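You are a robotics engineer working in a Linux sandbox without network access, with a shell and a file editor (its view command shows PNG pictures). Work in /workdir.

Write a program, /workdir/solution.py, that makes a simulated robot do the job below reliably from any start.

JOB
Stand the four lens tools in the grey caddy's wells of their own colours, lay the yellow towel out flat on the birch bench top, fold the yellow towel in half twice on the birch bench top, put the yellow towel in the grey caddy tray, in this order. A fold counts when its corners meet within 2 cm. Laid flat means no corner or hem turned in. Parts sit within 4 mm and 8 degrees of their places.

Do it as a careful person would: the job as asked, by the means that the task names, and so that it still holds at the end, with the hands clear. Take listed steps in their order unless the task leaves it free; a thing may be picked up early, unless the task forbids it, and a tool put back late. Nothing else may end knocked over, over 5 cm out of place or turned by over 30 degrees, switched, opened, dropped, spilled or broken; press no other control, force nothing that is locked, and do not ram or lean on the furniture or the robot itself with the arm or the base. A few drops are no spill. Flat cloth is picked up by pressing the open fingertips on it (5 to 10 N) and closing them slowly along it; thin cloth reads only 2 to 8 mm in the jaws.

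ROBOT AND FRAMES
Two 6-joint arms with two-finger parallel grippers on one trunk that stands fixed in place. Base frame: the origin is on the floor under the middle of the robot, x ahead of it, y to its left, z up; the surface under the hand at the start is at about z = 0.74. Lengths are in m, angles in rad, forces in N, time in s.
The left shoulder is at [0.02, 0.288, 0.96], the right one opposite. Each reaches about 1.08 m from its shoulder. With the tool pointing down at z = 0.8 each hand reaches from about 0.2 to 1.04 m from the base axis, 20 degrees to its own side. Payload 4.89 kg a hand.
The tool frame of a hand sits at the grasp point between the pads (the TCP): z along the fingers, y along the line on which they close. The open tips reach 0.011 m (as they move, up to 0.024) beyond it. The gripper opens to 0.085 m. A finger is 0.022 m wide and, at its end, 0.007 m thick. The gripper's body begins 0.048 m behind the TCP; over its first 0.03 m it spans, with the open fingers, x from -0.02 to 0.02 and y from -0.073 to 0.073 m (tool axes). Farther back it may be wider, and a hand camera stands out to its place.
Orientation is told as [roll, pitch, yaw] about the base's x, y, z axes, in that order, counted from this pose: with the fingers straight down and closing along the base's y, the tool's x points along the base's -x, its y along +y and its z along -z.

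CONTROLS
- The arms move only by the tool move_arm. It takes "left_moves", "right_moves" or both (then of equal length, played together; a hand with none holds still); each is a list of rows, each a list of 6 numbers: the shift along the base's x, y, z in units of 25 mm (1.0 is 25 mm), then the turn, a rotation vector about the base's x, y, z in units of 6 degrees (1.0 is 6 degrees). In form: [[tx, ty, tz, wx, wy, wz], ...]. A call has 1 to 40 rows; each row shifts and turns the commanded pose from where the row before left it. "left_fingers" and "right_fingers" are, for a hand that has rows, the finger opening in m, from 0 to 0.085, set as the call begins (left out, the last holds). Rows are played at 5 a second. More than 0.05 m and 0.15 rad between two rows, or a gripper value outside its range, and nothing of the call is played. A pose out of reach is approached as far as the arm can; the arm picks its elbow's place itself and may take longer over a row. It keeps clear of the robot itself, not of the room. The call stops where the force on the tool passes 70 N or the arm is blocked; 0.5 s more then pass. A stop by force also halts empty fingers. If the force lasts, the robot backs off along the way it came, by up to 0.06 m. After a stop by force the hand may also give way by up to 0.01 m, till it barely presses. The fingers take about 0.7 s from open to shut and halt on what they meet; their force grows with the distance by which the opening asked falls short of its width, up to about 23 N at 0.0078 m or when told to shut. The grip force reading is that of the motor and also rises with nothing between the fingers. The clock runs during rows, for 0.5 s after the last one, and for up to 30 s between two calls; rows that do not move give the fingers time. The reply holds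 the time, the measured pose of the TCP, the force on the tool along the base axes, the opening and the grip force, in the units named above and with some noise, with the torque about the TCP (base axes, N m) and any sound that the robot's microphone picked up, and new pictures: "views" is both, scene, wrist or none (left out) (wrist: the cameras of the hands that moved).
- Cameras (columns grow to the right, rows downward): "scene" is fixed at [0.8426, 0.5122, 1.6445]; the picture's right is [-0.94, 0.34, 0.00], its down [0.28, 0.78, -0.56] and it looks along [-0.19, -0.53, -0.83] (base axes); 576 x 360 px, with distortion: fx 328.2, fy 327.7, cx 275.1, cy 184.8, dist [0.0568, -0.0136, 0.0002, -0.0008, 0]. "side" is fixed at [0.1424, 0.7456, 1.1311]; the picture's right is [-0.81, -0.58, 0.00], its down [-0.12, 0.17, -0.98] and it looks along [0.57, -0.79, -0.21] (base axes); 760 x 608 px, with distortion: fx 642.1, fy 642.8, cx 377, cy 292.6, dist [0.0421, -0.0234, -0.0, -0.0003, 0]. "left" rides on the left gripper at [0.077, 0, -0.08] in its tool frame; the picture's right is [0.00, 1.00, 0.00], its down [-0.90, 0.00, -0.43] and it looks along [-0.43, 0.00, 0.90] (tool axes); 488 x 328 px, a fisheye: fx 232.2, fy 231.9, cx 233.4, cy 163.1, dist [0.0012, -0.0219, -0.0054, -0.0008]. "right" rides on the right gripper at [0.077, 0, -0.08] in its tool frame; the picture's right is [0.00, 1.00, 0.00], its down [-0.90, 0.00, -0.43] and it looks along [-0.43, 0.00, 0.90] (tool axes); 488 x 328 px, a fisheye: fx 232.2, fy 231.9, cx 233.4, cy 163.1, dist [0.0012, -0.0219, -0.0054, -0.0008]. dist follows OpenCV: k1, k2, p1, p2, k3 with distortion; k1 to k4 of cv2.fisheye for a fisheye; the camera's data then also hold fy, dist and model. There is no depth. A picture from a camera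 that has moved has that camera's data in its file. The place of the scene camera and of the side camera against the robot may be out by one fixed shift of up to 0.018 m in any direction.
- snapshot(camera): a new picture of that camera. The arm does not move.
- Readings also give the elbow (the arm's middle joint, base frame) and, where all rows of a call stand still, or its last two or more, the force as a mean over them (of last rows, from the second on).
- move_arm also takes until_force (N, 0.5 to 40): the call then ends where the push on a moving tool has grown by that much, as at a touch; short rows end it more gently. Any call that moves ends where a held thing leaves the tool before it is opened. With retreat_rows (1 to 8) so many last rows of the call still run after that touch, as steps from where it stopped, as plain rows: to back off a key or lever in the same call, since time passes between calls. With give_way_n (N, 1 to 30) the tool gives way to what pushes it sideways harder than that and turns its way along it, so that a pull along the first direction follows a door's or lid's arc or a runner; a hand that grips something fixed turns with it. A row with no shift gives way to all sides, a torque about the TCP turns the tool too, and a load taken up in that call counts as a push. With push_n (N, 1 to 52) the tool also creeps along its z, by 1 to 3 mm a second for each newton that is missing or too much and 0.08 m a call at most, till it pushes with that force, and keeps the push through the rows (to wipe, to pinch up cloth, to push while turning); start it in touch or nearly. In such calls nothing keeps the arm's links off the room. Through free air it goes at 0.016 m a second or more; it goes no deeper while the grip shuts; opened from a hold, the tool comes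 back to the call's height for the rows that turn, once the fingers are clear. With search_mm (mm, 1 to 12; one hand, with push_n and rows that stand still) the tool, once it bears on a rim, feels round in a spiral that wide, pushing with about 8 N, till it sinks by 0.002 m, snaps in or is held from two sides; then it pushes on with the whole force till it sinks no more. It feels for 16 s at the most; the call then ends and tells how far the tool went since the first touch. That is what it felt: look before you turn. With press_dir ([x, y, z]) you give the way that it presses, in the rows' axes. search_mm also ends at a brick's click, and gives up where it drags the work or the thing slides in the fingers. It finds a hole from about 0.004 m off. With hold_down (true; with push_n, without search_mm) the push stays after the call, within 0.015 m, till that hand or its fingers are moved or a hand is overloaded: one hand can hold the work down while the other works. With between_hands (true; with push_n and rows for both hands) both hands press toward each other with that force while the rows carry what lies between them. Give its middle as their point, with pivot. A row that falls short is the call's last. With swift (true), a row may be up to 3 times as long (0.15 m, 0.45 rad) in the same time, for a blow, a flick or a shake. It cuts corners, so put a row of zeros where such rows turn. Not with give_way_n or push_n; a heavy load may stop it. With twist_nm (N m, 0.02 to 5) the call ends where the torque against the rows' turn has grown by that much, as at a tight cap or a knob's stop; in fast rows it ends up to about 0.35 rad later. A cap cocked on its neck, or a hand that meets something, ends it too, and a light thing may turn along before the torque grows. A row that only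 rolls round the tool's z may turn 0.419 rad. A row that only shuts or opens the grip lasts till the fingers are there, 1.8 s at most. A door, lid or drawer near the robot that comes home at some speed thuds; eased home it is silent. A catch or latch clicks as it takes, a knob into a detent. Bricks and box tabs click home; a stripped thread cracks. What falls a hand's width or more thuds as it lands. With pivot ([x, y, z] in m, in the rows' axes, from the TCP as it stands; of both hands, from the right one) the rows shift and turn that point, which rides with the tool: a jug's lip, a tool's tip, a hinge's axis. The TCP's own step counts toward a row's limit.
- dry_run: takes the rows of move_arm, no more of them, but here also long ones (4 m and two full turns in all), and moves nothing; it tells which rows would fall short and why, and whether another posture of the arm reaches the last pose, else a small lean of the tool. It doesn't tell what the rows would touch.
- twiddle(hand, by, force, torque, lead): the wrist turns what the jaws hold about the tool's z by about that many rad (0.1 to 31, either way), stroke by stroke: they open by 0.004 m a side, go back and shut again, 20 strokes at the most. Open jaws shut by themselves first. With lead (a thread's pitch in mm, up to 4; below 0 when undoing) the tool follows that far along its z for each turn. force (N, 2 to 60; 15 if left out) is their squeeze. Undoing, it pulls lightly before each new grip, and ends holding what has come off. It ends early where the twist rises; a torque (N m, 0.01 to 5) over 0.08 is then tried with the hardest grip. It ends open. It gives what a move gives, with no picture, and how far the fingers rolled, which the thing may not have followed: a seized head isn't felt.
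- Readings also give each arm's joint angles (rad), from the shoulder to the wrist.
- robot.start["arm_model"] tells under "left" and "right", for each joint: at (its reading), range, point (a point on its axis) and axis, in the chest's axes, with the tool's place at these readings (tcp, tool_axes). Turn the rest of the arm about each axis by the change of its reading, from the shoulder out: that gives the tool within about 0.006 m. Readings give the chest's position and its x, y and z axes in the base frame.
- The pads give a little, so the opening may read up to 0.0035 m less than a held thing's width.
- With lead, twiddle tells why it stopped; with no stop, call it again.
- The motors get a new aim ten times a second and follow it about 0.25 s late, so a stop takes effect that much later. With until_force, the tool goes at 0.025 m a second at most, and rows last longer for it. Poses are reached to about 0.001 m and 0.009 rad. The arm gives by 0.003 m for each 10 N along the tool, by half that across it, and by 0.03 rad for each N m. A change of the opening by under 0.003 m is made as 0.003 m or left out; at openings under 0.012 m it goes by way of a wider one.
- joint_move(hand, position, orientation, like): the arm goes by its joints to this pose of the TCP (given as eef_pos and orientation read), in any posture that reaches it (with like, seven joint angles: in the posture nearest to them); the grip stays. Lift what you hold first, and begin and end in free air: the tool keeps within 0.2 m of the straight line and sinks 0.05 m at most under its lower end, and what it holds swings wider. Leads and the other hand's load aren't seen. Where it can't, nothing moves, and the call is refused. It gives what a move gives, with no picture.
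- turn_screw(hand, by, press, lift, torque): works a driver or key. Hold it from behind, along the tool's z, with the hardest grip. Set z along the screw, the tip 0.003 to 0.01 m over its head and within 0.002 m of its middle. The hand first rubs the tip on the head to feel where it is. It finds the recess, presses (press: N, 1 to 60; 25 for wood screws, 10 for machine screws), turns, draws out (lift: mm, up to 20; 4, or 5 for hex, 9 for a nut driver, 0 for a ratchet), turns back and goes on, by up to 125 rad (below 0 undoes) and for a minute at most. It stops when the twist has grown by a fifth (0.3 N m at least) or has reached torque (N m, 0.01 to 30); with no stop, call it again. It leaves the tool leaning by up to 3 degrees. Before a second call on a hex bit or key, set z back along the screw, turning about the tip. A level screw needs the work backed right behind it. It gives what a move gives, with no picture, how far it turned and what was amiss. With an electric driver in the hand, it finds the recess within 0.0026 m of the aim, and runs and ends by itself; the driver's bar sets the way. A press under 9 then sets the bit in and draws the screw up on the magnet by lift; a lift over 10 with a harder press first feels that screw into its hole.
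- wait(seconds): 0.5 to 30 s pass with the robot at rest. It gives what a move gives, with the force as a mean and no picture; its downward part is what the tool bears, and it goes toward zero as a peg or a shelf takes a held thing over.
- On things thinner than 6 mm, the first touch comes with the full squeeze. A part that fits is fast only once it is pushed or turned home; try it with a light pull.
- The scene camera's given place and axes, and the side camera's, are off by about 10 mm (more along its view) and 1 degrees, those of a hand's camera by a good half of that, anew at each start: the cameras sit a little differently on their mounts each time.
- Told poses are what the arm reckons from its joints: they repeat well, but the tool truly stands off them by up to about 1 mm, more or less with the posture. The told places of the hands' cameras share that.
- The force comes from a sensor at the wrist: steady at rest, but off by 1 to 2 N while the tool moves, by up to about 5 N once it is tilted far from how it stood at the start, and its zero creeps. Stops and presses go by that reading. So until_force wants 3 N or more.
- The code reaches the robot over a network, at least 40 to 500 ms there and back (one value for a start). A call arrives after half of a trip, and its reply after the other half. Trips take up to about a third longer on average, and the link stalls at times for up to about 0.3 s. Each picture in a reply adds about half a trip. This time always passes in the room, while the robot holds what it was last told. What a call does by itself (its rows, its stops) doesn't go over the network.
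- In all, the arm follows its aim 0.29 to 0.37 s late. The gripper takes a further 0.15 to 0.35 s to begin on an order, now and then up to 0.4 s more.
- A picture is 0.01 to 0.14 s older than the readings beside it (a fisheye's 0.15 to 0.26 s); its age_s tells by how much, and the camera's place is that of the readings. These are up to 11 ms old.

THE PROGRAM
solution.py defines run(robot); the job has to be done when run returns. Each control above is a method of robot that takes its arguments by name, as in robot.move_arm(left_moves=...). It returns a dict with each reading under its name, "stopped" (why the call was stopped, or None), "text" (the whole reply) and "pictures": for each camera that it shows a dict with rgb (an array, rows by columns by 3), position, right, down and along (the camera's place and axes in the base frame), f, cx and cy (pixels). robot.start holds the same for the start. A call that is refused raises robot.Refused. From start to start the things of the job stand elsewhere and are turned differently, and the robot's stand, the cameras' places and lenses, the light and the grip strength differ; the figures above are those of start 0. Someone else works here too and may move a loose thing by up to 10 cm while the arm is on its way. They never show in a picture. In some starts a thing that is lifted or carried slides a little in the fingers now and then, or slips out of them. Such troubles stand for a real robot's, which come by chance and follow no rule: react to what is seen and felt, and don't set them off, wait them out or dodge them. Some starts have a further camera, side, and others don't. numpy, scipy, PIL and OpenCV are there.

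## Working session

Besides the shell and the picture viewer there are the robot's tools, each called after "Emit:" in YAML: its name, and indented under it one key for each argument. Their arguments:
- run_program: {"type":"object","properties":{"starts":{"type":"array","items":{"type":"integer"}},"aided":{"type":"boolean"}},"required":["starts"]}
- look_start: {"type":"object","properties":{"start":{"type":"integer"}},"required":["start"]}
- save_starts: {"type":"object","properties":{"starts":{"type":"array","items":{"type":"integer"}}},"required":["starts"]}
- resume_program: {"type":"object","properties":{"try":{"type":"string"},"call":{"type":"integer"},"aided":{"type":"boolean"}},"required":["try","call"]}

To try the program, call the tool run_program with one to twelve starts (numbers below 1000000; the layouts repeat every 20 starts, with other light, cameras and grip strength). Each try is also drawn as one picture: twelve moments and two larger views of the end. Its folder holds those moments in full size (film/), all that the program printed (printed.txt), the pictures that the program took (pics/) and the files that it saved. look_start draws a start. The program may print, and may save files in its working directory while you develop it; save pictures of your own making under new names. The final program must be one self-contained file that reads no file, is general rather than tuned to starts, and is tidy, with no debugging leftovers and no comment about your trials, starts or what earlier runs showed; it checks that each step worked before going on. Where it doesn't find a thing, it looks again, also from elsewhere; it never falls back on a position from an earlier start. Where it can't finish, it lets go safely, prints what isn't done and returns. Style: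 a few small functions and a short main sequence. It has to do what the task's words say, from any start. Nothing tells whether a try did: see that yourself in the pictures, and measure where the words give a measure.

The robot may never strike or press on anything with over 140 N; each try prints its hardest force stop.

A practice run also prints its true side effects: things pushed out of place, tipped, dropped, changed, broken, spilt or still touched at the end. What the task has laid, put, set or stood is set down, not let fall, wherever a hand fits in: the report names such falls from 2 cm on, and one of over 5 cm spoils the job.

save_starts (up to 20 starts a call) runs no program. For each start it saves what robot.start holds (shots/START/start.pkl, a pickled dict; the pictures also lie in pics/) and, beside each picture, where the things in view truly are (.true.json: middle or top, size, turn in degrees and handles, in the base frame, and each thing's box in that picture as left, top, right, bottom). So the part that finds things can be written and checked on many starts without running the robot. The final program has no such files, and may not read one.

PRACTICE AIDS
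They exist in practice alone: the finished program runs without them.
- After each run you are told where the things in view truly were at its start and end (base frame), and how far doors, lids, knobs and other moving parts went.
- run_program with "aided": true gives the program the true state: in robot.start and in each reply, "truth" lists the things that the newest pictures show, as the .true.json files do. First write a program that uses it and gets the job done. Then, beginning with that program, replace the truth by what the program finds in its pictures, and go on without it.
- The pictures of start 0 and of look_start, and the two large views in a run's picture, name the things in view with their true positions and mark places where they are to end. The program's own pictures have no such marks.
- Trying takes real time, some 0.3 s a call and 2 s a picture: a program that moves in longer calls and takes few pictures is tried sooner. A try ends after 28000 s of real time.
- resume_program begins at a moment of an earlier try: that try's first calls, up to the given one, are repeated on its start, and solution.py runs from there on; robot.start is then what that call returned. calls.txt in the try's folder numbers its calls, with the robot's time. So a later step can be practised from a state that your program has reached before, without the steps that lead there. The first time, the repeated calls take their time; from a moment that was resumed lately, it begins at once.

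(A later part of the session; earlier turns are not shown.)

```bash
cd /workdir/dev; cat p4_cloth.py
```

```text
# ---------------------------------------------------------------- seeing the towel

def aim(hand, target, distance):
    """A pose from which the camera sees the bench round a point, clear of the fingers."""
    for pitch in range(12, -50, -3):
        rotation = turn([0, 1, 0], pitch) @ upright()
        position = above(target, 0) - rotation @ (CAMERA + distance * unit([-0.22, 0, 1]))
        if in_reach(hand, position, rotation):
            break
    return position, rotation


def overview(rig, xy, distance):
    """The left camera's view of the bench round a point, with the right hand out of the way."""
    aside = above([xy[0] - 0.15, min(xy[1] - 0.38, -0.25)], 0.28), upright()
    rig.move({"left": [aim("left", xy, distance)], "right": [aside]}, rest=2, views="wrist", fingers=0.085)
    return rig.view("left")


def bare(view, points):
    """Whether nothing but wood or the towel shows at these points."""
    return sample(view.clear, view.project(points))


def work_spot(view, bench):
    """The middle of the bare patch beside the caddy, nearest the robot, that best takes the spread towel."""
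    grid = np.stack(np.meshgrid(*[np.arange(-0.4, 0.4, 0.005)] * 2, indexing="ij"), axis=-1) + bench.spot
    free = bare(view, above(grid, 0)).astype(np.float32)
    free[abs(grid - bench.tray()[0] + [0.03, 0]).max(axis=2) < 0.12] = 0
    tight, wide = (cv2.blur(free, size, borderType=cv2.BORDER_CONSTANT) for size in ((71, 77), (101, 77)))
    score = tight + 0.2 * cv2.blur(wide, (21, 1)) - 0.3 * grid[..., 0]
    return grid[np.unravel_index(score.argmax(), score.shape)]


def towel_outline(view, height=0.003):
    """The towel's outline at this height: points 2 mm apart, anticlockwise, or None."""
    rgb = cv2.resize(view.rgb, None, fx=3, fy=3, interpolation=cv2.INTER_LINEAR)
    mask = cv2.morphologyEx(colour_mask(rgb, "yellow"), cv2.MORPH_CLOSE, np.ones((5, 5)))
    contour = max(cv2.findContours(mask, cv2.RETR_EXTERNAL, cv2.CHAIN_APPROX_NONE)[0], key=cv2.contourArea, default=[])
    if len(contour) < 200:
        return None
    points = view.hit((contour[::3, 0] - 1) / 3, height)
    if cv2.contourArea(points.astype(np.float32), True) < 0:
        points = points[::-1]
    points = np.vstack([points, points[:1]])
    length = np.r_[0, np.cumsum(np.linalg.norm(np.diff(points, axis=0), axis=1))]
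    return np.column_stack([np.interp(np.arange(0, length[-1], 0.002), length, p) for p in points.T])


def find_towel(rig, xy, distance):
    """A view centred on the towel, sought first round xy, and its outline."""
    for offset in ((0, 0), (0, -0.25), (0, 0.25), (0.15, 0)):
        view = overview(rig, xy + offset, distance if offset == (0, 0) else 0.55)
        outline = towel_outline(view)
        if outline is not None and np.linalg.norm(middle(outline) - xy - offset) > 0.08:
            view = overview(rig, middle(outline), distance)
            outline = towel_outline(view)
        if outline is not None:
            return view, outline
    raise GiveUp("the towel was not found")


def middle(outline):
    return (outline.max(axis=0) + outline.min(axis=0)) / 2


def cover(outline):
    """The share of the spread towel's area that the outline holds."""
    return cv2.contourArea(outline.astype(np.float32)) / TOWEL ** 2


Vertex = collections.namedtuple("Vertex", "xy angle outward")


def vertices(outline):
    """The outline's outward corners."""
    ahead, behind = (heading((np.roll(outline, k, axis=0) - outline).T) for k in (-16, 16))
    angles = (behind - ahead) % 360
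    sharpest = np.min([np.roll(angles, k) for k in range(-12, 13)], axis=0)
    return [Vertex(outline[i], angles[i], ahead[i] + angles[i] / 2 + 180)
            for i in np.flatnonzero((angles == sharpest) & (angles < 150))]


def quadrangle(outline):
    """Where four straight edges fitted to the outline meet: far left, far right, near right, near left."""
    box = cv2.boxPoints(cv2.minAreaRect(outline.astype(np.float32)))
    box = box[np.argsort((90 - heading((box - box.mean(axis=0)).T)) % 360)]
    ends, lines = [np.linalg.norm(outline - corner, axis=1).argmin() for corner in box], []
    for start, end in zip(np.roll(ends, -1), ends):
        edge = np.roll(outline, -start, axis=0)[:max((end - start) % len(outline), 8)]
        edge = edge[len(edge) // 8:-(len(edge) // 8)]
        normal = np.linalg.svd(edge - edge.mean(axis=0))[2][1]
        lines.append([*normal, -normal @ edge.mean(axis=0)])
    meets = np.cross(np.roll(lines, 1, axis=0), lines)
    return meets[:, :2] / (meets[:, 2:] + 1e-12)


def measure(outline):
    """The lengths of the far, right, near and left edge, and how far the outline falls short of each corner."""
    corners = quadrangle(outline)
    return (np.linalg.norm(corners - np.roll(corners, -1, axis=0), axis=1),
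            np.linalg.norm(outline - corners[:, None], axis=2).min(axis=1))


def is_flat(outline):
    sides, gaps = measure(outline)
    return cover(outline) > 0.96 and sides.min() > 0.97 * TOWEL and gaps.max() < 0.011


# ---------------------------------------------------------------- pinching the towel

Pinch = collections.namedtuple("Pinch", "cost xy rotation outward opening force edge")


def tip_pose(xy, height, rotation):
    """The pose that has the fingertips at this height over xy."""
    return above(xy, height + 0.011 * abs(rotation[2, 0]) + 0.012 * abs(rotation[2, 1])) - 0.024 * rotation[:, 2], rotation


def level_grip(hand, xy, yaw):
    """The least leaning turn of the hand that reaches xy with both fingertips on the bench, or None."""
    for lean in sorted(range(-32, 33, 4), key=abs):
        rotation = turn([*direction(yaw + 90), 0], lean) @ upright(yaw)
        if -160 < yaw * SIDE[hand] < 130 and in_reach(hand, *tip_pose(xy, 0.03, rotation)):
            return rotation
    return None


def carry_pose(hand, xy, height, yaw, outward=None):
    rotation = level_grip(hand, xy, yaw) if height < 0.05 else None
    if rotation is None:
        rotation = leaned(hand, above(xy, height + 0.03), upright(yaw), outward)[1]
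    return tip_pose(xy, height, rotation)


def pinch_at(hand, outline, xy, yaw, outward, opening, force=7):
    """The pinch that closes on xy with the hand turned so, or None where it is out of reach."""
    rotation, distances = level_grip(hand, xy, yaw), np.linalg.norm(outline - xy, axis=1)
    if rotation is None:
        return None
    cost = 0.002 * np.degrees(np.arccos(-rotation[2, 2].clip(-1, 1))) + 0.00003 * abs(yaw)
    return Pinch(cost, xy, rotation, outward, opening, force, outline[distances < distances.min() + 0.035])


def has_room(pinch, view, bench):
    points = hand_points(pinch.opening + 0.006) @ pinch.rotation.T + tip_pose(pinch.xy, 0, pinch.rotation)[0]
    return bare(view, above(points[points[:, 2] < TABLE + 0.015], 0)).all() and clearance(points, bench.places()) > 0.008


def edge_pinches(hand, view, outline, vertex, bench):
    """Ways to stand one fingertip on the cloth near a vertex and the other just beyond its edge."""
    opening, found = 0.042, []
    gap = P("gap", hand) if cover(outline) > 0.9 and vertex.angle < 105 else 0.004
    near = outline[np.linalg.norm(outline - vertex.xy, axis=1) < 0.04] - vertex.xy
    for swing in np.linspace(-1, 1, 5) * np.clip(min(vertex.angle, 180 - vertex.angle) / 2, 10, 45):
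        along, across = direction(vertex.outward + swing), direction(vertex.outward + swing + 90)
        offset = 0.012 * swing / 45
        reach = (near[abs(near @ across - offset) < 0.0135] @ along).max() + gap - opening / 2
        for yaw in wrap(heading(along) + np.array([-90, 90])):
            pinch = pinch_at(hand, outline, vertex.xy + offset * across + reach * along, yaw, heading(along), opening)
            if pinch and has_room(pinch, view, bench):
                found.append(pinch._replace(cost=pinch.cost + 0.0004 * abs(swing),
                                            rotation=turn([*across, 0], 2 if gap > 0 else 0) @ pinch.rotation))
    return found


def follow_edge(view, pinch):
    """The pinch, moved with the cloth's edge as a close picture shows it, or None if the edge is gone."""
    steps = np.roll(pinch.edge, -2, axis=0) - np.roll(pinch.edge, 2, axis=0)
    good = np.linalg.norm(steps, axis=1) < 0.01
    points = above(pinch.edge[good], 0.003)
    normals = view.project(points + 0.3 * np.cross(above(steps[good], -TABLE), [0, 0, 1])) - view.project(points)
    mask = cv2.GaussianBlur(view.mask("yellow"), (0, 0), 2)
    stay = 1 - 200 * np.linspace(-0.012, 0.012, 25) ** 2
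    shift, share = slide(view, mask, points, normals, 0.012, 0.001, lambda d: d * np.outer(stay, stay).reshape(-1, 1))
    dbg("   edge", shift, share)  #D
    shift = (shift @ direction(pinch.outward)) * direction(pinch.outward)
    return pinch._replace(xy=pinch.xy + shift, edge=pinch.edge + shift) if share > 0.1 else None


def squeeze(rig, plans):
    """Press the open fingertips on the cloth and close them; return the pinches that hold nothing."""
    hands, press = list(plans), dict(rows=3, push_n=max(p.force for p in plans.values()), press_dir=[0, 0, -1])
    rig.move({h: [tip_pose(p.xy, 0.006, p.rotation)] for h, p in plans.items()}, step=0.01, until_force=12, views="wrist")
    rig.grip(hands, None, **press)
    rig.grip(hands, 0.0, **press)
    rig.shift(hands, [0, 0, 0.012], step=0.012)
    rig.grip(hands, 0.0, rows=2, views="wrist")
    return {h: p for h, p in plans.items() if not rig.holding(h)}


def take(rig, plans):
    """Pinch the cloth as planned; return the pinches made, or None with the hands open and clear."""
    path = {h: [leaned(h, above(p.xy, 0.17), p.rotation), tip_pose(p.xy, 0.05, p.rotation)] for h, p in plans.items()}
    made = {}
    for attempt in range(3):
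        if not rig.move(path, fingers={h: p.opening for h, p in plans.items()}, rest=2, views="wrist"):
            break
        plans = {h: follow_edge(rig.view(h), p) or (p if attempt else None) for h, p in plans.items()}
        if None in plans.values():
            break
        made.update(plans)
        keep("pinch", plans=dict(plans), params=dict(PARAMS), attempt=attempt)  #D
        missed = squeeze(rig, plans)
        dbg("PINCH", attempt, *["%s o%.3f w%.4f/%.0f" % (h, p.opening, rig.width(h), rig.state[h + "_gripper_force"]) for h, p in plans.items()])  #D
        if not missed:
            return made
        plans = {h: p._replace(opening=min(p.opening + 0.014, 0.084), xy=p.xy - 0.007 * direction(p.outward))
                 for h, p in missed.items()}
        path = {h: [tip_pose(p.xy, 0.05, p.rotation)] for h, p in plans.items()}
    return let_go(rig, list(made or plans))


def carry(rig, poses, **options):
    """Move the hands on to their poses, also when the cloth slips out of one of them."""
    for _ in range(3):
        if rig.move({h: [pose] for h, pose in poses.items()}, **options) or "left the tool" not in (rig.state["stopped"] or ""):
            break


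def let_go(rig, hands, strokes=None, opening=0.04, **options):
    """Open the hands and lift them; with strokes, smooth the pinched cloth down on the way."""
    if strokes:
        rig.move({h: [(rig.pose(h)[0] + [*strokes[h], 0], rig.pose(h)[1])] for h in hands}, step=0.01, fingers=opening, views="wrist", **options)
    else:
        rig.grip(hands, opening)
    rig.move({h: [leaned(h, above(rig.pose(h)[0], max(TRAVEL, rig.pose(h)[0][2] - TABLE)), rig.pose(h)[1])] for h in hands}, views="wrist")


class Pair:
    """Both hands, carrying the towel stretched between two pinches."""

    def __init__(self, rig, pinches):
        self.rig, self.pinches = rig, pinches
        chord = pinches["left"].xy - pinches["right"].xy
        self.start, self.half = pinches["right"].xy + chord / 2, np.linalg.norm(chord) / 2
        self.skew = wrap(heading(chord) - 90)

    def poses(self, xy, height, skew=0):
        return {h: carry_pose(h, xy + SIDE[h] * self.half * direction(90 + skew), height,
                              yaw_of(self.pinches[h].rotation) + skew - self.skew, [1, 0]) for h in BOTH}

    def go(self, xy, height, skew=0, **options):
        """Carry the towel there; tell whether both hands still hold it."""
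        carry(self.rig, self.poses(xy, height, skew), **options)
        return all(self.rig.holding(h) for h in BOTH)

    def stretch(self):
        poses = {h: self.rig.pose(h) for h in BOTH}
        self.rig.move({h: [(p + [0, SIDE[h] * (0.21 - self.half), 0], r)] for h, (p, r) in poses.items()},
                      step=0.005, until_force=3, views="both")
        self.half += (self.rig.pose("left")[0] - self.rig.pose("right")[0] - poses["left"][0] + poses["right"][0])[1] / 2 - 0.003


# ---------------------------------------------------------------- spreading the towel

def choose_pair(view, outline, bench, trailing, rng):
    """A pinch for each hand at the two vertices most like the ends of one hem, best on the side that trailed."""
    tips = vertices(outline)
    ways = {(h, i): edge_pinches(h, view, outline, v, bench) for h in BOTH for i, v in enumerate(tips)}
    weight = trailing * (0.3 if 0.4 < cover(outline) < 0.9 else 0.08)
    costs = [0.0015 * min(abs(v.angle - 88), 40 if v.angle < 88 else 90) - weight * v.xy[0] + 0.015 * rng.random() for v in tips]
    options = []
    for (i, p), (j, q) in itertools.permutations(enumerate(tips), 2):
        length, skew = np.linalg.norm(p.xy - q.xy), wrap(heading(p.xy - q.xy) - 90)
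        if length > 0.15 and abs(skew) < 100:
            aside = (outline - q.xy) @ direction(skew)
            cost = costs[i] + costs[j] + 0.6 * abs(length - TOWEL) + 0.6 * min(aside.max(), -aside.min()) + 0.0002 * abs(skew)
            options += [(cost + a.cost + b.cost, {"left": a, "right": b}) for a in ways["left", i] for b in ways["right", j]]
    for _, plans in sorted(options, key=lambda option: option[0]):
        carried = Pair(None, plans).poses(bench.spot, 0.16)
        if (arms_apart({h: tip_pose(p.xy, 0, p.rotation) for h, p in plans.items()}) and arms_apart(carried)
                and all(-150 < SIDE[h] * yaw_of(rotation) < 120 for h, (_, rotation) in carried.items())):
            return plans
    return None


def lay_down(rig, hand, spot):
    """Hang the towel from one hand and lay it lengthwise on the work spot."""
    other = BOTH[hand == "left"]
    park(rig, other)
    here, rotation = rig.pose(hand)
    for xy, height in ((here, 0.38), (spot + [0.05, 0.02 * SIDE[hand]], 0.38), (spot - [0.1, 0], 0.03)):
        carry(rig, {hand: carry_pose(hand, xy, height, yaw_of(rotation))})
    let_go(rig, [hand])


def shake_out(rig, view, outline, bench, rng):
    """Bring the towel to the work spot with one hand, by a tip of it or else by its middle."""
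    ways = [(way.cost + 0.0005 * v.angle, h, way) for v in vertices(outline) for h in BOTH
            for way in edge_pinches(h, view, outline, v, bench)]
    centre = max(outline[::8] * 0.3 + 0.7 * middle(outline),
                 key=lambda xy: cv2.pointPolygonTest(outline.astype(np.float32), tuple(xy), True))
    for hand, yaw in itertools.product(BOTH, range(-90, 91, 30)):
        way = pinch_at(hand, outline, centre, yaw, yaw, 0.06)
        if way and clearance(hand_points(0.06) @ way.rotation.T + above(centre, 0.024), bench.places()) > 0.008:
            ways.append((way.cost + 0.1, hand, way))
    if not ways:
        raise GiveUp("the towel lies out of reach")
    _, hand, way = min(ways, key=lambda option: option[0] + 0.05 * rng.random())
    keep("plan", outline=outline, plans={hand: way})  #D
    park(rig, BOTH[hand == "left"])
    if take(rig, {hand: way}):
        lay_down(rig, hand, bench.spot)


def drape(rig, pair, spot, way):
    """Lift the towel by two points, draw it taut and lay it down away from the robot (way 1) or toward it (-1)."""
    ahead = np.array([way, 0])
    pair.half -= 0.005
    if pair.go((pair.start + spot) / 2, 0.16, pair.skew / 2) and pair.go(spot - [0.03, 0], 0.35):
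        pair.stretch()
        run_up = next((x for x in np.arange(P("sweep", "left"), 0, -0.01)
                       if all(r[2, 2] < -0.52 for _, r in pair.poses(spot - x * ahead, 0.33).values())), 0)
        dbg("   way", way, "run-up", run_up, "half", pair.half)  #D
        if all(map(rig.holding, BOTH)) and pair.go(spot - run_up * ahead, 0.33, rest=2):
            end = spot + np.clip(0.305 - run_up, 0.135, 0.16) * ahead
            pair.go(end - 0.035 * ahead, 0.04, step=0.03)
            pair.go(end, P("height", "left"), step=0.015, views="wrist")
            strokes = {h: P("wipe", h) * direction(90 * SIDE[h] - 45 * SIDE[h] * way) for h in BOTH}
            return let_go(rig, BOTH, strokes, P("release", "left"), **(dict(push_n=P("press", "left"), press_dir=[0, 0, -1]) if P("press", "left") else {}))
    holders = [h for h in BOTH if rig.holding(h)]
    return lay_down(rig, holders[0], spot) if holders else let_go(rig, BOTH)


def spread_towel(rig, bench, rng):
    """Drape the towel, in turns away from the robot and toward it, until it lies flat; return its outline."""
    way, misses = -1, 0
    for _ in range(ROUNDS):
        shuffle_params()  #D
        view, outline = find_towel(rig, bench.spot, 0.52)
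        bench.spot = work_spot(view, bench)
        dbg("ROUND cover %.2f" % cover(outline), is_flat(outline), *measure(outline), bench.spot - bench.caddy[:2], PARAMS)  #D
        keep("round", outline=outline, params=dict(PARAMS), way=-way)  #D
        if is_flat(outline) and np.linalg.norm(middle(outline) - bench.spot) < 0.06:
            keep("plan", outline=outline, plans={})  #D
            return outline
        check_time(rig)  #D
        plans = choose_pair(view, outline, bench, -way, rng) if misses < 3 else None
        if plans is None:
            shake_out(rig, view, outline, bench, rng)
            way, misses = -1, 0
            continue
        keep("plan", outline=outline, plans=plans)  #D
        if pinches := take(rig, plans):
            way, misses = -way, 0
            drape(rig, Pair(rig, pinches), bench.spot, way)
        else:
            misses += 1
    raise GiveUp("the towel could not be laid flat")


# ---------------------------------------------------------------- folding the towel

def first_fold(rig, bench, outline):
    """Lift the towel by the middles of its side hems and lay it down doubled; return its outline if that went well."""
    far_left, far_right, near_right, near_left = quadrangle(outline)
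    share = 0.5 + P("bias1", "left") / TOWEL
    ends = {"left": near_left + share * (far_left - near_left), "right": near_right + share * (far_right - near_right)}
    across = heading(ends["left"] - ends["right"])
    plans = {h: pinch_at(h, outline, ends[h] - SIDE[h] * 0.018 * direction(across), across - 90 - 90 * SIDE[h],
                         across - 90 + 90 * SIDE[h], 0.045) for h in BOTH}
    pinches = None not in plans.values() and take(rig, plans)
    if not pinches:
        return None
    pair, goal = Pair(rig, pinches), np.array([bench.spot[0] + 0.07, bench.spot[1]])
    pair.go(pair.start, 0.17, pair.skew, step=0.02, views="wrist")
    for offset, height in ((0.08, 0.165), (-0.06, 0.03), (-0.085, 0.008)):
        pair.go(goal + [offset, 0], height, step=0.02, views="wrist")
    let_go(rig, BOTH, {h: np.array([-P("wipe1", "left"), 0]) for h in BOTH}, 0.025)
    _, outline = find_towel(rig, goal, 0.4)
    sides, gaps = measure(outline)
    dbg("FOLD1", sides, gaps, spread(rig, 1), PARAMS)  #D
    keep("fold", stage=1, outline=outline, params=dict(PARAMS))  #D
    return outline if abs(sides / TOWEL - [1, 0.5, 1, 0.5]).max() < 0.06 else None


def second_fold(rig, bench, outline):
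    """Lift the doubled towel by its middle and lay it down with the new crease toward the caddy."""
    far_left, far_right, near_right, near_left = quadrangle(outline)
    yaw = heading(far_left + near_left - far_right - near_right) - 90
    xy = (far_left + far_right) / 2 - P("inset2", "left") * direction(yaw) + P("bias2", "left") * direction(yaw + 90)
    xy += ((near_left + near_right - far_left - far_right) @ direction(yaw + 90)) / 4 * direction(yaw + 90)
    plan = pinch_at("left", outline, xy, yaw, yaw, P("opening2", "left"), P("force2", "left"))
    if not plan or not take(rig, {"left": plan}):
        return None
    dbg("   jaws", rig.width("left"))  #D
    width = rig.width("left")  #D
    for offset, height in ((0, 0.08), (0, 0.18), (P("sweep2", "left"), 0.16), (0, 0.09), (-0.06, 0.035), (-0.085, 0.012)):
        carry(rig, {"left": carry_pose("left", xy + [0, offset], height, 0)}, step=0.02, views="wrist")
    let_go(rig, ["left"], {"left": np.array([0, -P("wipe2", "left")])}, 0.03)
    _, outline = find_towel(rig, xy, 0.33)
    sides, gaps = measure(outline)
    dbg("FOLD2", sides, gaps, spread(rig, 2), width, PARAMS)  #D
    keep("fold", stage=2, outline=outline, params=dict(PARAMS), width=width)  #D
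    return outline if abs(sides / TOWEL - 0.5).max() < 0.08 else None


def put_in_tray(rig, bench, outline):
    """Draw the folded towel by its last crease over the rim into the tray; tell whether it lies there folded."""
    _, far_right, near_right, _ = quadrangle(outline)
    yaw, opening = heading(far_right - near_right), P("opening3", "left")
    xy = (far_right + near_right) / 2 + (opening / 2 - P("gap3", "left")) * direction(yaw + 90)
    plan = pinch_at("right", outline, xy, yaw, yaw - 90, opening, 8)
    park(rig, "left")
    if not plan or not take(rig, {"right": plan}):
        return False
    tray, yaw = bench.tray()
    left, lift = direction(yaw + 90), P("lift3", "left")
    for place, height in ((xy - 0.03 * left, lift), (tray + 0.13 * left, lift), (tray - 0.03 * left, lift), (tray - 0.06 * left, 0.016)):
        carry(rig, {"right": carry_pose("right", place, height, yaw)}, step=0.02, views="wrist")
    let_go(rig, ["right"], {"right": -P("wipe3", "left") * left}, 0.03)
    outline = towel_outline(rig.look("right", aim("right", tray, 0.33), fingers=0.085), 0.008)
    dbg("TRAY", *measure(outline), middle(outline) - tray, spread(rig, 2), PARAMS)  #D
    keep("fold", stage=3, outline=outline, params=dict(PARAMS))  #D
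    return True
```

```bash
cd /workdir/dev; cat e6.py xc.py x3.py dbg.py
```

```text
ROUNDS, LIMIT = 14, 420
PARAMS = {}
CHOICES = dict(gap=(0.004, -0.012), sweep=(0.18, 0.23), height=(0.004,), wipe=(0.005, 0.02, 0.04), release=(0.04,), press=(0, 0, 3),
               bias1=(0.005,), wipe1=(0.001, 0.03), inset2=(0.065, 0.078), bias2=(0.005,), opening2=(0.065, 0.082), force2=(7, 10),
               sweep2=(0.08,), wipe2=(0.04,), opening3=(0.045, 0.06), gap3=(0.005,), lift3=(0.06,), wipe3=(0.015,))
def P(name, hand):
    return PARAMS[name][hand == "right" and name in ("gap", "wipe")]
def shuffle_params():
    PARAMS.update({k: [v[i] for i in RNG.integers(len(v), size=2 if k in ("gap", "wipe") else 1)] for k, v in CHOICES.items()})
def check_time(rig):
    if rig.state["t"] > LIMIT: raise GiveUp("time")
def spread(rig, folds):
    t = rig.robot.truth.get("yellow towel")
    if not t: return None
    c = np.array(t["own_corners"]); d = sorted(round(1000 * np.linalg.norm(a - b)) for a, b in itertools.combinations(c, 2))
    return "TRUE", (d[:2] if folds == 1 else d), t["top_z"]
def run(robot):
    global RNG
    RNG = np.random.default_rng(int(1e4 * abs(sum(robot.start["left_eef_pos"]) + 7 * sum(robot.start["right_eef_pos"]))) + SEED)
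    shuffle_params()
    rig, rng = Rig(robot), np.random.default_rng(0)
    try:
        bench = survey(rig)
        stow_tools(rig, bench)
        keep("mounts", mounts=rig.mounts, caddy=bench.caddy)
        while True:
            check_time(rig)
            outline = spread_towel(rig, bench, rng)
            outline = first_fold(rig, bench, outline)
            outline = outline if outline is None else second_fold(rig, bench, outline)
            if outline is not None:
                put_in_tray(rig, bench, outline)
    except GiveUp as e:
        dbg("GIVEUP", e)
SEED = 2


PARAMS = {}
def P(name, hand): return dict(gap=0.004)[name]
def check_time(rig): pass
def shuffle_params(): pass
def report(rig, xy, tag):
    view = overview(rig, xy, 0.45); o = towel_outline(view); q = quadrangle(o); sd, g = measure(o)
    tc = np.array(rig.robot.truth["yellow towel"]["own_corners"]); tc = tc[[np.linalg.norm(tc[:, :2] - c, axis=1).argmin() for c in q]]
    dbg("REPORT", tag, "%.2f" % cover(o), (1000 * sd).round(), " | ".join("g%2d d%2d z%2d" % (1000 * g[i], 1000 * np.linalg.norm(tc[i, :2] - q[i]), 1000 * (tc[i, 2] - 0.74)) for i in range(4)))
    keep("plan", outline=o, plans={})
    return o, q
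def hold(rig, hand, xy):
    R = level_grip(hand, xy, 0)
    rig.move({hand: [leaned(hand, above(xy, 0.12), R), tip_pose(xy, 0.01, R)]}, fingers=0.03)
    rig.grip([hand], None, rows=4, push_n=8, press_dir=[0, 0, -1], hold_down=True)
def stroke(rig, hand, xy, outward, height=0.003, back=0.07, on=0.04, **k):
    d = direction(outward); yaw = min(wrap(outward + np.array([90, -90])), key=lambda a: abs(a + 30 * SIDE[hand]))
    R = level_grip(hand, xy + on * d, yaw)
    rig.move({hand: [tip_pose(xy - back * d, 0.05, R)]}, fingers=0.0)
    rig.move({hand: [tip_pose(xy - back * d, height, R)]}, step=0.015, views="wrist")
    rig.move({hand: [tip_pose(xy + on * d, height, R)]}, step=0.012, views="wrist", **k)
    rig.move({hand: [tip_pose(xy + on * d, 0.05, R)]}, views="wrist")
def run(robot):
    rig = Rig(robot)
    spot = np.array([0.76, 0.19])
    o, q = report(rig, spot, "before")
    c = q.mean(axis=0)
    for hand, other, corner in (("left", "right", q[0]), ("right", "left", q[1])):
        hold(rig, other, c - [0.03, 0.1 * SIDE[hand]])
        stroke(rig, hand, corner, 45 * SIDE[hand])
        stroke(rig, hand, corner - [0, 0.1 * SIDE[hand]], 0)
        rig.shift(BOTH, [0, 0, 0.08])
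        report(rig, spot, hand)


import pickle as _pickle, time as _time, traceback as _tb
_LOG = []
_F = open("dbg.txt", "w")
def dbg(*a):
    print(*[np.round(x, 4).tolist() if isinstance(x, (np.ndarray, np.floating)) else x for x in a], file=_F, flush=True)
def truth(st, name):
    return next((t for t in st.get("truth") or [] if t["name"] == name), None)
def keep(tag, **kw):
    if "plans" in kw: kw["plans"] = {h: p._asdict() for h, p in kw["plans"].items()}
    _LOG.append(dict(tag=tag, **kw))
class _Spy:
    def __init__(s, robot):
        s._r = robot; s.start = robot.start; s.Refused = robot.Refused; s.n = 0; s.t0 = _time.time(); s.truth = {}
        s._see(robot.start)
    def _see(s, st):
        for t in st.get("truth") or []: s.truth[t["name"]] = t
    def __getattr__(s, name):
        def call(**kw):
            s.n += 1
            st = getattr(s._r, name)(**kw); s._see(st)
            if "t" in st:
                hs = [h for h in SIDE if h + "_moves" in kw]
                opts = {k: (round(v, 4) if isinstance(v, float) else v) for k, v in kw.items() if not k.endswith("_moves") and v != "none"}
                extra = [l[:110] for l in st["text"].split("\n") if not l.startswith(("left_", "right_", "chest", "t:")) and "allow a turn" not in l]
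                dbg("#%d t=%.1f r=%.0f" % (s.n, st["t"], _time.time() - s.t0), len(kw.get(hs[0] + "_moves")) if hs else name, *["%s %s %s F%s w%.4f/%.0f" % (h[0].upper(), st[h + "_eef_pos"], np.degrees(st[h + "_orientation"]).round().astype(int).tolist(), st[h + "_ft_force"], st[h + "_gripper_width"], st[h + "_gripper_force"]) for h in hs], opts, *extra)
            if st.get("pictures"):
                _LOG.append(dict(tag="pic", n=s.n, st=st))
                t = truth(st, "yellow towel")
                if t and getattr(s, "last", None) != t["own_corners"]:
                    s.last = t["own_corners"]; dbg("      towel", t["own_corners"], t["top_z"], t["lies_open"])
            return st
        return call
_run = run
def run(robot):
    try:
        _run(_Spy(robot))
    except Exception:
        dbg(_tb.format_exc()); raise
    finally:
        _pickle.dump(_LOG, open("log.pkl", "wb"))
```

```bash
cd /workdir/runs; ls -d 019*; for s in 36 40; do echo "=== $s"; grep -n -A8 "^pick red" 019_start$s/dbg.txt | cut -c1-260 | head -24; done
```

```text
019_start32
019_start33
019_start34
019_start35
019_start36
019_start37
019_start38
019_start39
019_start40
019_start41
019_start42
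019_start43
=== 36
60:pick red -0.0 [0.5608, -0.1866] 0.8067399859428406 False
61-#44 t=109.8 r=241 1 R [0.5611, -0.1867, 0.8802] [0, 0, 0] F[0.4, 0.2, 0.5] w0.0624/0 {}
62-#45 t=113.9 r=248 15 R [0.5617, -0.1862, 0.807] [0, 0, 0] F[0.0, -0.4, 0.4] w0.0624/0 {'until_force': 6}
63-#46 t=116.3 r=254 1 R [0.5615, -0.1864, 0.8083] [0, 0, 0] F[-0.2, -0.3, 3.1] w0.0379/35 {'views': 'wrist', 'right_fingers': 0.0}
64-#47 t=118.1 r=258 1 R [0.5611, -0.1864, 0.8065] [0, 0, 0] F[-0.2, -0.2, 0.7] w0.0595/0 {'right_fingers': 0.06}
65-#48 t=119.6 r=259 3 R [0.5607, -0.1864, 0.9006] [0, 0, 0] F[-0.2, 0.1, 0.1] w0.0595/0 {}
66-#49 t=121.9 r=263 7 R [0.7126, -0.2999, 0.9795] [0, 0, 0] F[-0.1, 0.0, 0.1] w0.0595/0 {'views': 'wrist'}
67-#50 t=124.2 r=268 6 R [0.6012, -0.2983, 0.9007] [0, 0, 0] F[0.4, 0.0, 0.1] w0.0595/0 {'views': 'wrist'}
68-inspect [-0.0007, 0.0017, -0.0025] [0.0001, -0.0, 0.0002]
=== 40
64:pick red -0.0 [0.5586, -0.1932] 0.8454012870788574 False
65-#47 t=122.0 r=264 1 R [0.559, -0.193, 0.8801] [0, 0, 0] F[-0.1, 0.3, -0.2] w0.0619/0 {}
66-#48 t=125.9 r=271 15 R [0.5589, -0.1932, 0.807] [0, 0, 0] F[0.2, -0.4, -0.3] w0.0619/0 {'until_force': 6}
67-#49 t=128.3 r=277 1 R [0.559, -0.1935, 0.8081] [0, 0, 0] F[-0.2, 0.0, 2.5] w0.0380/40 {'views': 'wrist', 'right_fingers': 0.0}
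68-#50 t=130.0 r=280 1 R [0.5587, -0.1938, 0.8067] [0, 0, 0] F[0.2, -0.3, -1.0] w0.0605/0 {'right_fingers': 0.06}
69-#51 t=131.5 r=282 3 R [0.5594, -0.1935, 0.9001] [0, 0, 0] F[-0.1, 0.1, -0.7] w0.0605/0 {}
70-#52 t=133.8 r=287 7 R [0.7124, -0.2996, 0.98] [0, 0, 0] F[0.0, 0.3, -1.0] w0.0605/0 {'views': 'wrist'}
71-#53 t=136.1 r=292 6 R [0.6027, -0.2956, 0.9] [0, 0, 0] F[-0.2, 0.1, -0.2] w0.0605/0 {'views': 'wrist'}
72-inspect [-0.0003, 0.0026, -0.0048] [0.0002, 0.0, -0.0031]
```

```bash
cd /workdir/runs; for d in 019*; do echo "=== $d"; grep -E "^(calibrated|tools|pick|carry|   well|   touch|inspect|   feet)" $d/dbg.txt | cut -c1-150 | awk '{ if ($1=="touch") {printf "t(%s,%s) ", $2, $3} else {print ""; printf "%s", $0} }' | grep -v "^$" | grep -vE "^(carry|tools)" | head -40; done 2>&1 | head -230
```

```text
=== 019_start32
calibrated right 13 [-0.0114, -0.0005, -0.0019, -0.0037, 0.0002, -0.0053, 0.7034, -0.2002, -0.0026] 0.1297 0.5957
calibrated left 8 [-0.0017, 0.0063, 0.0047, -0.0039, 0.0006, 0.0092, 0.7055, -0.2005, -0.0026] 0.1355 0.3129
pick orange -15.0 [0.6225, -0.1498] 0.7366147041320801 False
   well [0.0005, 0.001] 0.8406937122344971t(0.0251,0.0241) t(0.0259,0.0239) t(0.0262,0.0252) t(0.0038,0.0028) 
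pick green -0.0 [0.6321, -0.2493] 0.29842233657836914 False
   well [0.0001, 0.0003] 0.9722864031791687t(0.0032,0.0042) 
pick blue -0.0 [0.6404, -0.3369] 0.39495721459388733 False
   well [-0.0001, 0.0] 0.9678124785423279t(0.0259,0.0199) t(0.0259,0.0199) t(0.0259,0.0199) t(0.0258,0.0198) t(0.026,0.02) t(0.0258,0.0198) t(0.026,0.02) t(0.026,0.02) t(0.0258,0.0198) t(0.0258,0.0198) t(0.0041,-0.0019) 
pick red -0.0 [0.6013, -0.0723] 0.8057321906089783 False
   well [-0.001, -0.0005] 0.9748143553733826t(0.0048,0.0058) 
inspect [-0.0001, 0.0019, -0.0149] [0.0002, 0.0002, 0.0075]
   feet [0.003, 0.002, -0.001, 0.004]
=== 019_start33
calibrated right 14 [-0.0025, -0.016, 0.0065, 0.0027, -0.0026, 0.0021, 0.6542, -0.2004, -0.0005] 0.1089 0.3451
calibrated left 9 [-0.0, -0.0014, 0.0058, -0.0063, 0.0057, 0.001, 0.6544, -0.199, -0.0005] 0.0966 0.405
pick orange -0.0 [0.5465, -0.1106] 0.6961310505867004 False
   well [0.0001, -0.0001] 0.857478141784668t(0.0043,0.0033) 
pick green -0.0 [0.6257, -0.3601] 0.35956865549087524 False
   well [0.0002, 0.0] 0.9744260907173157t(0.0245,0.0275) t(0.0026,0.0046) 
pick blue -0.0 [0.558, -0.3046] 0.5004425644874573 False
   well [0.0, 0.0] 0.9585785865783691t(0.0251,0.0241) t(0.025,0.025) t(0.0252,0.0242) t(0.0257,0.0247) t(0.0248,0.0238) t(0.0258,0.0238) t(0.0258,0.0248) t(0.0256,0.0246) t(0.0258,0.0248) t(0.0256,0.0246) t(0.0259,0.0249) t(0.0257,0.0247) t(0.0258,0.0248) t(0.0259,0.0259) t(0.0259,0.0249) 
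inspect [-0.0003, 0.0012, 0.0012] [0.0006, -0.0004, 0.0089]
   feet [0.002, -0.001, -0.009, -0.006]
pick blue -0.0 [0.5585, -0.3049] 0.47928324341773987 False
   well [0.0, 0.0] 0.9917472004890442t(0.0264,0.0264) t(0.0044,0.0034) 
inspect [-0.002, 0.0017, 0.0026] [0.0, 0.0002, -0.0051]
   feet [0.003, -0.001, 0.001, -0.007]
=== 019_start34
calibrated right 13 [0.0133, -0.0074, -0.0004, 0.0075, 0.0004, -0.0104, 0.7038, -0.2984, 0.0057] 0.1199 0.3556
calibrated left 10 [-0.0011, 0.0015, -0.0014, -0.0089, -0.0014, 0.0017, 0.7047, -0.3023, 0.0056] 0.1265 0.3435
pick orange -0.0 [0.6166, -0.2408] 0.6642165780067444 False
   well [-0.0007, -0.0005] 0.939921498298645t(0.004,0.003) 
pick green -0.0 [0.6371, -0.4173] 0.347861111164093 False
   well [-0.0005, -0.0001] 0.9645950794219971t(0.0036,0.0036) 
pick blue -0.0 [0.6284, -0.3334] 0.5562509298324585 False
   well [0.0001, -0.0004] 0.9671527147293091t(0.0039,0.0029) 
pick red -0.0 [0.5875, -0.1447] 0.887657880783081 False
   well [0.0001, 0.0] 0.989450991153717t(0.0058,0.0058) 
inspect [-0.0014, 0.0018, 0.0059] [0.0003, 0.0004, -0.0025]
   feet [0.002, 0.001, 0.001, 0.005]
=== 019_start35
calibrated right 16 [0.0151, -0.0091, 0.0012, 0.0034, 0.004, -0.0003, 0.6533, -0.1495, -0.0006] 0.0707 0.6981
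calibrated left 9 [0.0107, -0.001, -0.0116, 0.0002, -0.0049, -0.0051, 0.6552, -0.1504, -0.0006] 0.0812 0.8872
pick orange -0.0 [0.5859, -0.1566] 0.7454079389572144 False
   well [0.0, 0.0] 0.9764757752418518t(0.0043,0.0033) 
pick green -0.0 [0.5453, -0.2559] 0.3900352716445923 False
   well [0.0001, 0.0] 0.9090845584869385t(0.0251,0.0261) t(0.0042,0.0072) 
pick blue -0.0 [0.5386, 0.0738] 0.6605879664421082 False
   well [-0.0001, 0.0] 0.9800911545753479t(0.0045,0.0035) 
pick red -0.0 [0.5653, -0.0547] 0.8798385262489319 False
   well [-0.0003, 0.0001] 0.9929883480072021t(0.0132,0.0062) 
inspect [0.0002, 0.0024, -0.0084] [0.0003, 0.0002, 0.0004]
   feet [0.002, 0.002, 0.003, 0.004]
=== 019_start36
calibrated right 13 [0.0031, 0.0081, 0.0138, 0.0038, 0.0009, -0.0029, 0.6522, -0.3, 0.0017] 0.1481 0.2981
calibrated left 9 [0.001, -0.0039, -0.0053, 0.0034, 0.0069, -0.0012, 0.6553, -0.2985, 0.0016] 0.1509 0.351
pick orange -0.0 [0.5706, -0.2781] 0.6718738675117493 False
   well [-0.0001, 0.0004] 0.8998982310295105t(0.0028,0.0028) 
pick green -0.0 [0.5533, -0.4232] 0.3486911654472351 False
   well [-0.0005, -0.0004] 0.9064624309539795t(0.0041,0.0051) 
pick blue -0.0 [0.5256, -0.2849] 0.5869559049606323 False
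   well [0.0, -0.0002] 0.9589889645576477t(0.0046,0.0046) 
pick red -0.0 [0.5608, -0.1866] 0.8067399859428406 False
inspect [-0.0007, 0.0017, -0.0025] [0.0001, -0.0, 0.0002]
   feet [0.001, 0.001, 0.002, -0.004]
=== 019_start37
calibrated right 16 [-0.0028, -0.0002, 0.0015, -0.0046, 0.0041, 0.0038, 0.7029, -0.2004, 0.0025] 0.0831 0.9796
calibrated left 8 [-0.0032, -0.0091, 0.0143, 0.0086, 0.0014, 0.0134, 0.7065, -0.2003, 0.0025] 0.1773 0.3692
pick orange -45.0 [0.6365, -0.1646] 0.6987738013267517 False
   well [-0.0005, 0.0005] 0.9365457892417908t(0.0047,0.0037) 
pick green 30.0 [0.6092, -0.3045] 0.44880250096321106 False
   well [0.0001, -0.0002] 0.8930492401123047t(0.0036,0.0056) 
pick blue -0.0 [0.6187, -0.2417] 0.48038893938064575 False
   well [0.0006, -0.0007] 0.9503716230392456t(0.0041,0.0041) 
pick red -0.0 [0.6253, -0.1] 0.8740134239196777 False
   well [-0.0003, 0.0003] 0.9261964559555054t(0.0051,0.0051) 
inspect [0.0007, 0.0016, -0.0157] [0.0003, 0.0003, 0.0042]
   feet [0.003, 0.002, 0.001, 0.004]
=== 019_start38
calibrated right 13 [-0.0035, -0.0163, 0.0022, 0.004, 0.0016, -0.0049, 0.554, -0.2007, 0.0025] 0.1191 0.4272
calibrated left 9 [-0.0084, -0.006, 0.0129, -0.0026, -0.0009, -0.0041, 0.5534, -0.1989, 0.0025] 0.1764 0.4724
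pick orange 15.0 [0.4729, -0.1625] 0.7444794178009033 False
   well [-0.0003, -0.0001] 0.8706011772155762t(0.0048,0.0028) 
pick green 30.0 [0.5403, -0.3518] 0.3273571729660034 False
   well [-0.0001, 0.0] 0.9840516448020935t(0.0243,0.0243) t(0.0242,0.0242) t(0.0246,0.0246) t(0.0255,0.0265) t(0.0066,0.0036) 
pick blue -0.0 [0.4464, -0.2377] 0.5711340308189392 False
   well [0.0, -0.0005] 0.9672049283981323t(0.0041,0.0031) 
pick red -0.0 [0.4582, -0.0726] 0.8611885905265808 False
   well [-0.0001, 0.0003] 0.962972104549408t(0.0054,0.0044) 
inspect [-0.0008, 0.0018, 0.0034] [0.0013, 0.0, 0.0026]
   feet [0.002, -0.001, -0.0, 0.004]
=== 019_start39
calibrated right 16 [-0.0025, -0.0077, 0.007, -0.0035, 0.0033, -0.0004, 0.6539, -0.1497, 0.0001] 0.0938 0.8071
calibrated left 9 [0.0058, -0.0029, 0.005, 0.0042, -0.0, 0.0016, 0.6543, -0.1508, 0.0001] 0.1266 0.7372
pick orange 30.0 [0.5931, -0.1107] 0.6961891651153564 False
   well [-0.0001, 0.0001] 0.9542803764343262t(0.0033,0.0013) 
pick green -0.0 [0.5894, -0.2603] 0.33913904428482056 False
   well [0.0, 0.0001] 0.9025338888168335t(0.0245,0.0265) t(0.0033,0.0043) 
pick blue -0.0 [0.5743, -0.162] 0.41987964510917664 False
   well [-0.0001, 0.0] 0.9747640490531921t(0.0043,0.0023) 
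pick red -0.0 [0.5603, -0.0261] 0.8349515795707703 False
   well [-0.0001, 0.0001] 0.9892842173576355t(0.0043,0.0053) 
inspect [0.0005, 0.0023, -0.0121] [0.0001, 0.0001, 0.0031]
   feet [0.001, -0.0, 0.002, 0.006]
=== 019_start40
calibrated right 14 [-0.0037, -0.0049, -0.0005, 0.0018, 0.002, -0.0035, 0.6531, -0.299, -0.0007] 0.1162 0.4028
calibrated left 8 [0.0118, -0.0007, -0.0017, 0.0025, 0.0021, 0.0037, 0.6549, -0.2998, -0.0007] 0.0848 0.5597
pick orange -45.0 [0.5745, -0.2873] 0.7299298048019409 False
   well [0.0003, 0.0001] 0.8870702981948853t(0.0257,0.0247) t(0.0039,0.0029) 
pick green -0.0 [0.5897, -0.3321] 0.34643328189849854 False
   well [-0.0001, 0.0003] 0.9339905977249146t(0.0037,0.0027) 
pick blue -0.0 [0.5783, -0.4436] 0.517738401889801 False
   well [0.0003, -0.0003] 0.9693509936332703t(0.0038,0.0018) 
pick red -0.0 [0.5586, -0.1932] 0.8454012870788574 False
inspect [-0.0003, 0.0026, -0.0048] [0.0002, 0.0, -0.0031]
   feet [0.002, 0.002, -0.0, -0.005]
=== 019_start41
calibrated right 12 [-0.0114, -0.0009, 0.0004, -0.0007, -0.0017, -0.0151, 0.705, -0.2489, -0.0025] 0.143 0.3684
calibrated left 9 [0.0062, 0.0198, -0.0, 0.0032, 0.002, 0.0047, 0.7048, -0.2492, -0.0025] 0.1346 2.8575
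pick orange 30.0 [0.6403, -0.2543] 0.7148444056510925 False
   well [0.0003, -0.0002] 0.8285788893699646t(0.0053,0.0023) 
pick green -45.0 [0.6229, -0.3708] 0.2689811587333679 False
   well [0.0, 0.0] 0.9785168766975403t(0.0243,0.0263) t(0.0033,0.0053) 
pick blue -0.0 [0.6242, -0.3024] 0.3263741135597229 False
   well [-0.0002, -0.0002] 0.9463643431663513t(0.0087,0.0037) 
pick red -0.0 [0.6208, -0.121] 0.8152992129325867 False
   well [-0.0002, -0.0002] 0.978100597858429t(0.0046,0.0046) 
inspect [-0.0001, 0.0026, -0.0071] [0.0008, -0.0002, -0.0012]
   feet [0.002, -0.0, 0.001, 0.004]
=== 019_start42
calibrated right 13 [-0.0103, -0.0034, 0.005, -0.0024, -0.0065, 0.0096, 0.6041, -0.2, 0.0008] 0.1286 0.4623
calibrated left 9 [0.002, -0.0094, 0.0093, 0.0032, 0.003, 0.0061, 0.6042, -0.1992, 0.0008] 0.105 0.5271
pick orange 45.0 [0.4955, -0.1523] 0.705514669418335 False
   well [-0.0003, -0.0004] 0.7593615651130676t(0.0042,0.0032) 
pick green -0.0 [0.5139, -0.1051] 0.22500619292259216 False
   well [-0.0003, 0.0001] 0.9296373128890991t(0.0037,0.0037) 
pick blue -0.0 [0.5817, -0.3753] 0.43742820620536804 False
   well [0.0003, -0.0001] 0.9497662782669067t(0.0044,0.0024) 
pick red -0.0 [0.5157, -0.2443] 0.6981885433197021 False
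inspect [-0.0002, 0.0021, 0.0001] [0.0008, 0.0001, 0.0045]
   feet [0.001, 0.001, 0.001, -0.009]
pick red -0.0 [0.5154, -0.2448] 0.6982489228248596 False
inspect [0.0012, 0.0023, -0.03] [0.0001, -0.0, 0.0008]
   feet [0.001, -0.0, 0.001, -0.008]
pick red -0.0 [0.5154, -0.2445] 0.7087653875350952 False
inspect [-0.0009, 0.0028, -0.0079] [0.0004, -0.0002, -0.0005]
   feet [0.001, 0.001, -0.0, -0.009]
pick red -0.0 [0.5151, -0.245] 0.6945549845695496 False
   well [-0.001, 0.0] 0.9641391038894653t(0.0051,0.0041) 
inspect [0.0003, 0.0022, -0.0274] [-0.0004, 0.0004, -0.0032]
   feet [0.001, 0.001, -0.0, 0.005]
=== 019_start43
calibrated right 13 [-0.0035, 0.0008, -0.0081, -0.0008, 0.0004, 0.0019, 0.6539, -0.1496, -0.0015] 0.1016 0.3676
calibrated left 8 [0.0033, -0.0135, -0.0054, -0.0041, 0.0008, -0.0065, 0.654, -0.1492, -0.0015] 0.0927 0.2262
pick orange 30.0 [0.5731, -0.0989] 0.7034897804260254 False
   well [0.0, -0.0002] 0.870538592338562t(0.0263,0.0253) t(0.0044,0.0034) 
pick green -15.0 [0.5894, -0.2638] 0.33257248997688293 False
   well [0.0003, 0.0003] 0.9522970914840698t(0.0039,0.0039) 
pick blue -0.0 [0.5663, -0.1941] 0.3556234538555145 False
   well [-0.0003, 0.0001] 0.9786675572395325t(0.0041,0.0021) 
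pick red -0.0 [0.5845, -0.0228] 0.8215827345848083 False
   well [0.0003, -0.0004] 0.962975800037384t(0.0051,0.0041) 
inspect [0.0014, 0.0018, -0.0202] [0.0005, 0.0, 0.0017]
   feet [0.001, 0.003, -0.0, 0.006]
```

```bash
cd /workdir/dev; cat inhand.py | head -40; python3 - <<'E'
import pickle,numpy as np
L=pickle.load(open('/workdir/runs/019_start33/log.pkl','rb'))
for e in L:
    if e['tag']=='pic' and 30<e['n']<60:
        st=e['st']; t=[x for x in st['truth'] if x['name'].startswith('blue')]
        print(e['n'], st['right_eef_pos'], np.degrees(st['right_orientation']).round(1), st['right_gripper_width'], [(x['centre'],x.get('tilt')) for x in t])
print([x for x in L[5]['st']['truth'] if 'caddy' in x['name']])
E
```

```text
import pickle,glob,sys,numpy as np
from scipy.spatial.transform import Rotation as R
N={'orange brush':(0.020,0.781,0.055),'green swab tube':(0.027,0.78,0.062),'blue spray bottle':(0.032,0.787,0.060),'red blower':(0.040,0.796,0.067)}
for run in sorted(glob.glob('../runs/%s_start*'%sys.argv[1])):
    out={}
    for e in pickle.load(open(run+'/log.pkl','rb')):
        if e['tag']=='mounts': break
        if e['tag']!='pic' or 't' not in e['st']: continue
        st=e['st']; p=np.array(st['right_eef_pos'])
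        for t in st['truth']:
            if t['name'] in N and abs(st['right_gripper_width']-N[t['name']][0])<0.005 and st['right_gripper_force']>10 and np.linalg.norm((t['centre']-p)[:2])<0.02:
                d=R.from_euler('z',-st['right_orientation'][2]).apply(t['centre']-p); d[2]-=N[t['name']][1]-0.74-N[t['name']][2]
                out.setdefault(t['name'][0],[]).append('%d,%d,%d/%d'%(*np.round(d*1e3),t['tilt']))
    print(run[-7:],' | '.join(k+' '+' '.join(v) for k,v in out.items()))
33 [0.6534, -0.2349, 0.8046] [  0.2   0.  -44.9] 0.0258 [([0.558, -0.304, 0.787], 0)]
36 [0.5575, -0.3039, 0.885] [-0.1  0.   0.1] 0.0479 [([0.558, -0.304, 0.787], 0)]
39 [0.558, -0.3042, 0.7997] [-0.1  0.   0.1] 0.0313 [([0.558, -0.304, 0.787], 0)]
41 [0.6895, -0.1161, 0.8624] [0.3 0.1 0.1] 0.0313 [([0.689, -0.117, 0.85], 0)]
43 [0.6548, -0.1169, 0.8251] [ 0.  -0.2  0.1] 0.0313 [([0.655, -0.117, 0.813], 0)]
46 [0.653, -0.1168, 0.825] [0.1 0.2 0.1] 0.0313 [([0.653, -0.117, 0.813], 0)]
49 [0.6558, -0.116, 0.8252] [0.1 0.3 0.1] 0.0313 [([0.655, -0.116, 0.813], 0)]
52 [0.6543, -0.1189, 0.8257] [-0.2 -0.1  0.1] 0.0313 [([0.654, -0.119, 0.813], 0)]
55 [0.654, -0.1147, 0.8248] [0.1 0.3 0.1] 0.0313 [([0.654, -0.115, 0.813], 0)]
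58 [0.6497, -0.1164, 0.8258] [ 0.2 -0.4  0.1] 0.0313 [([0.65, -0.117, 0.814], 0)]
[{'name': 'grey caddy tray', 'top': [0.795, -0.2, 0.744], 'size': [0.226, 0.216], 'yaw': -90.0}, {'name': 'grey caddy', 'centre': [0.767, -0.2, 0.753], 'size': [0.236, 0.283, 0.026], 'yaw': -90.0, 'tilt': 0, 'foot_top_z': [0.74, 0.766]}]
```

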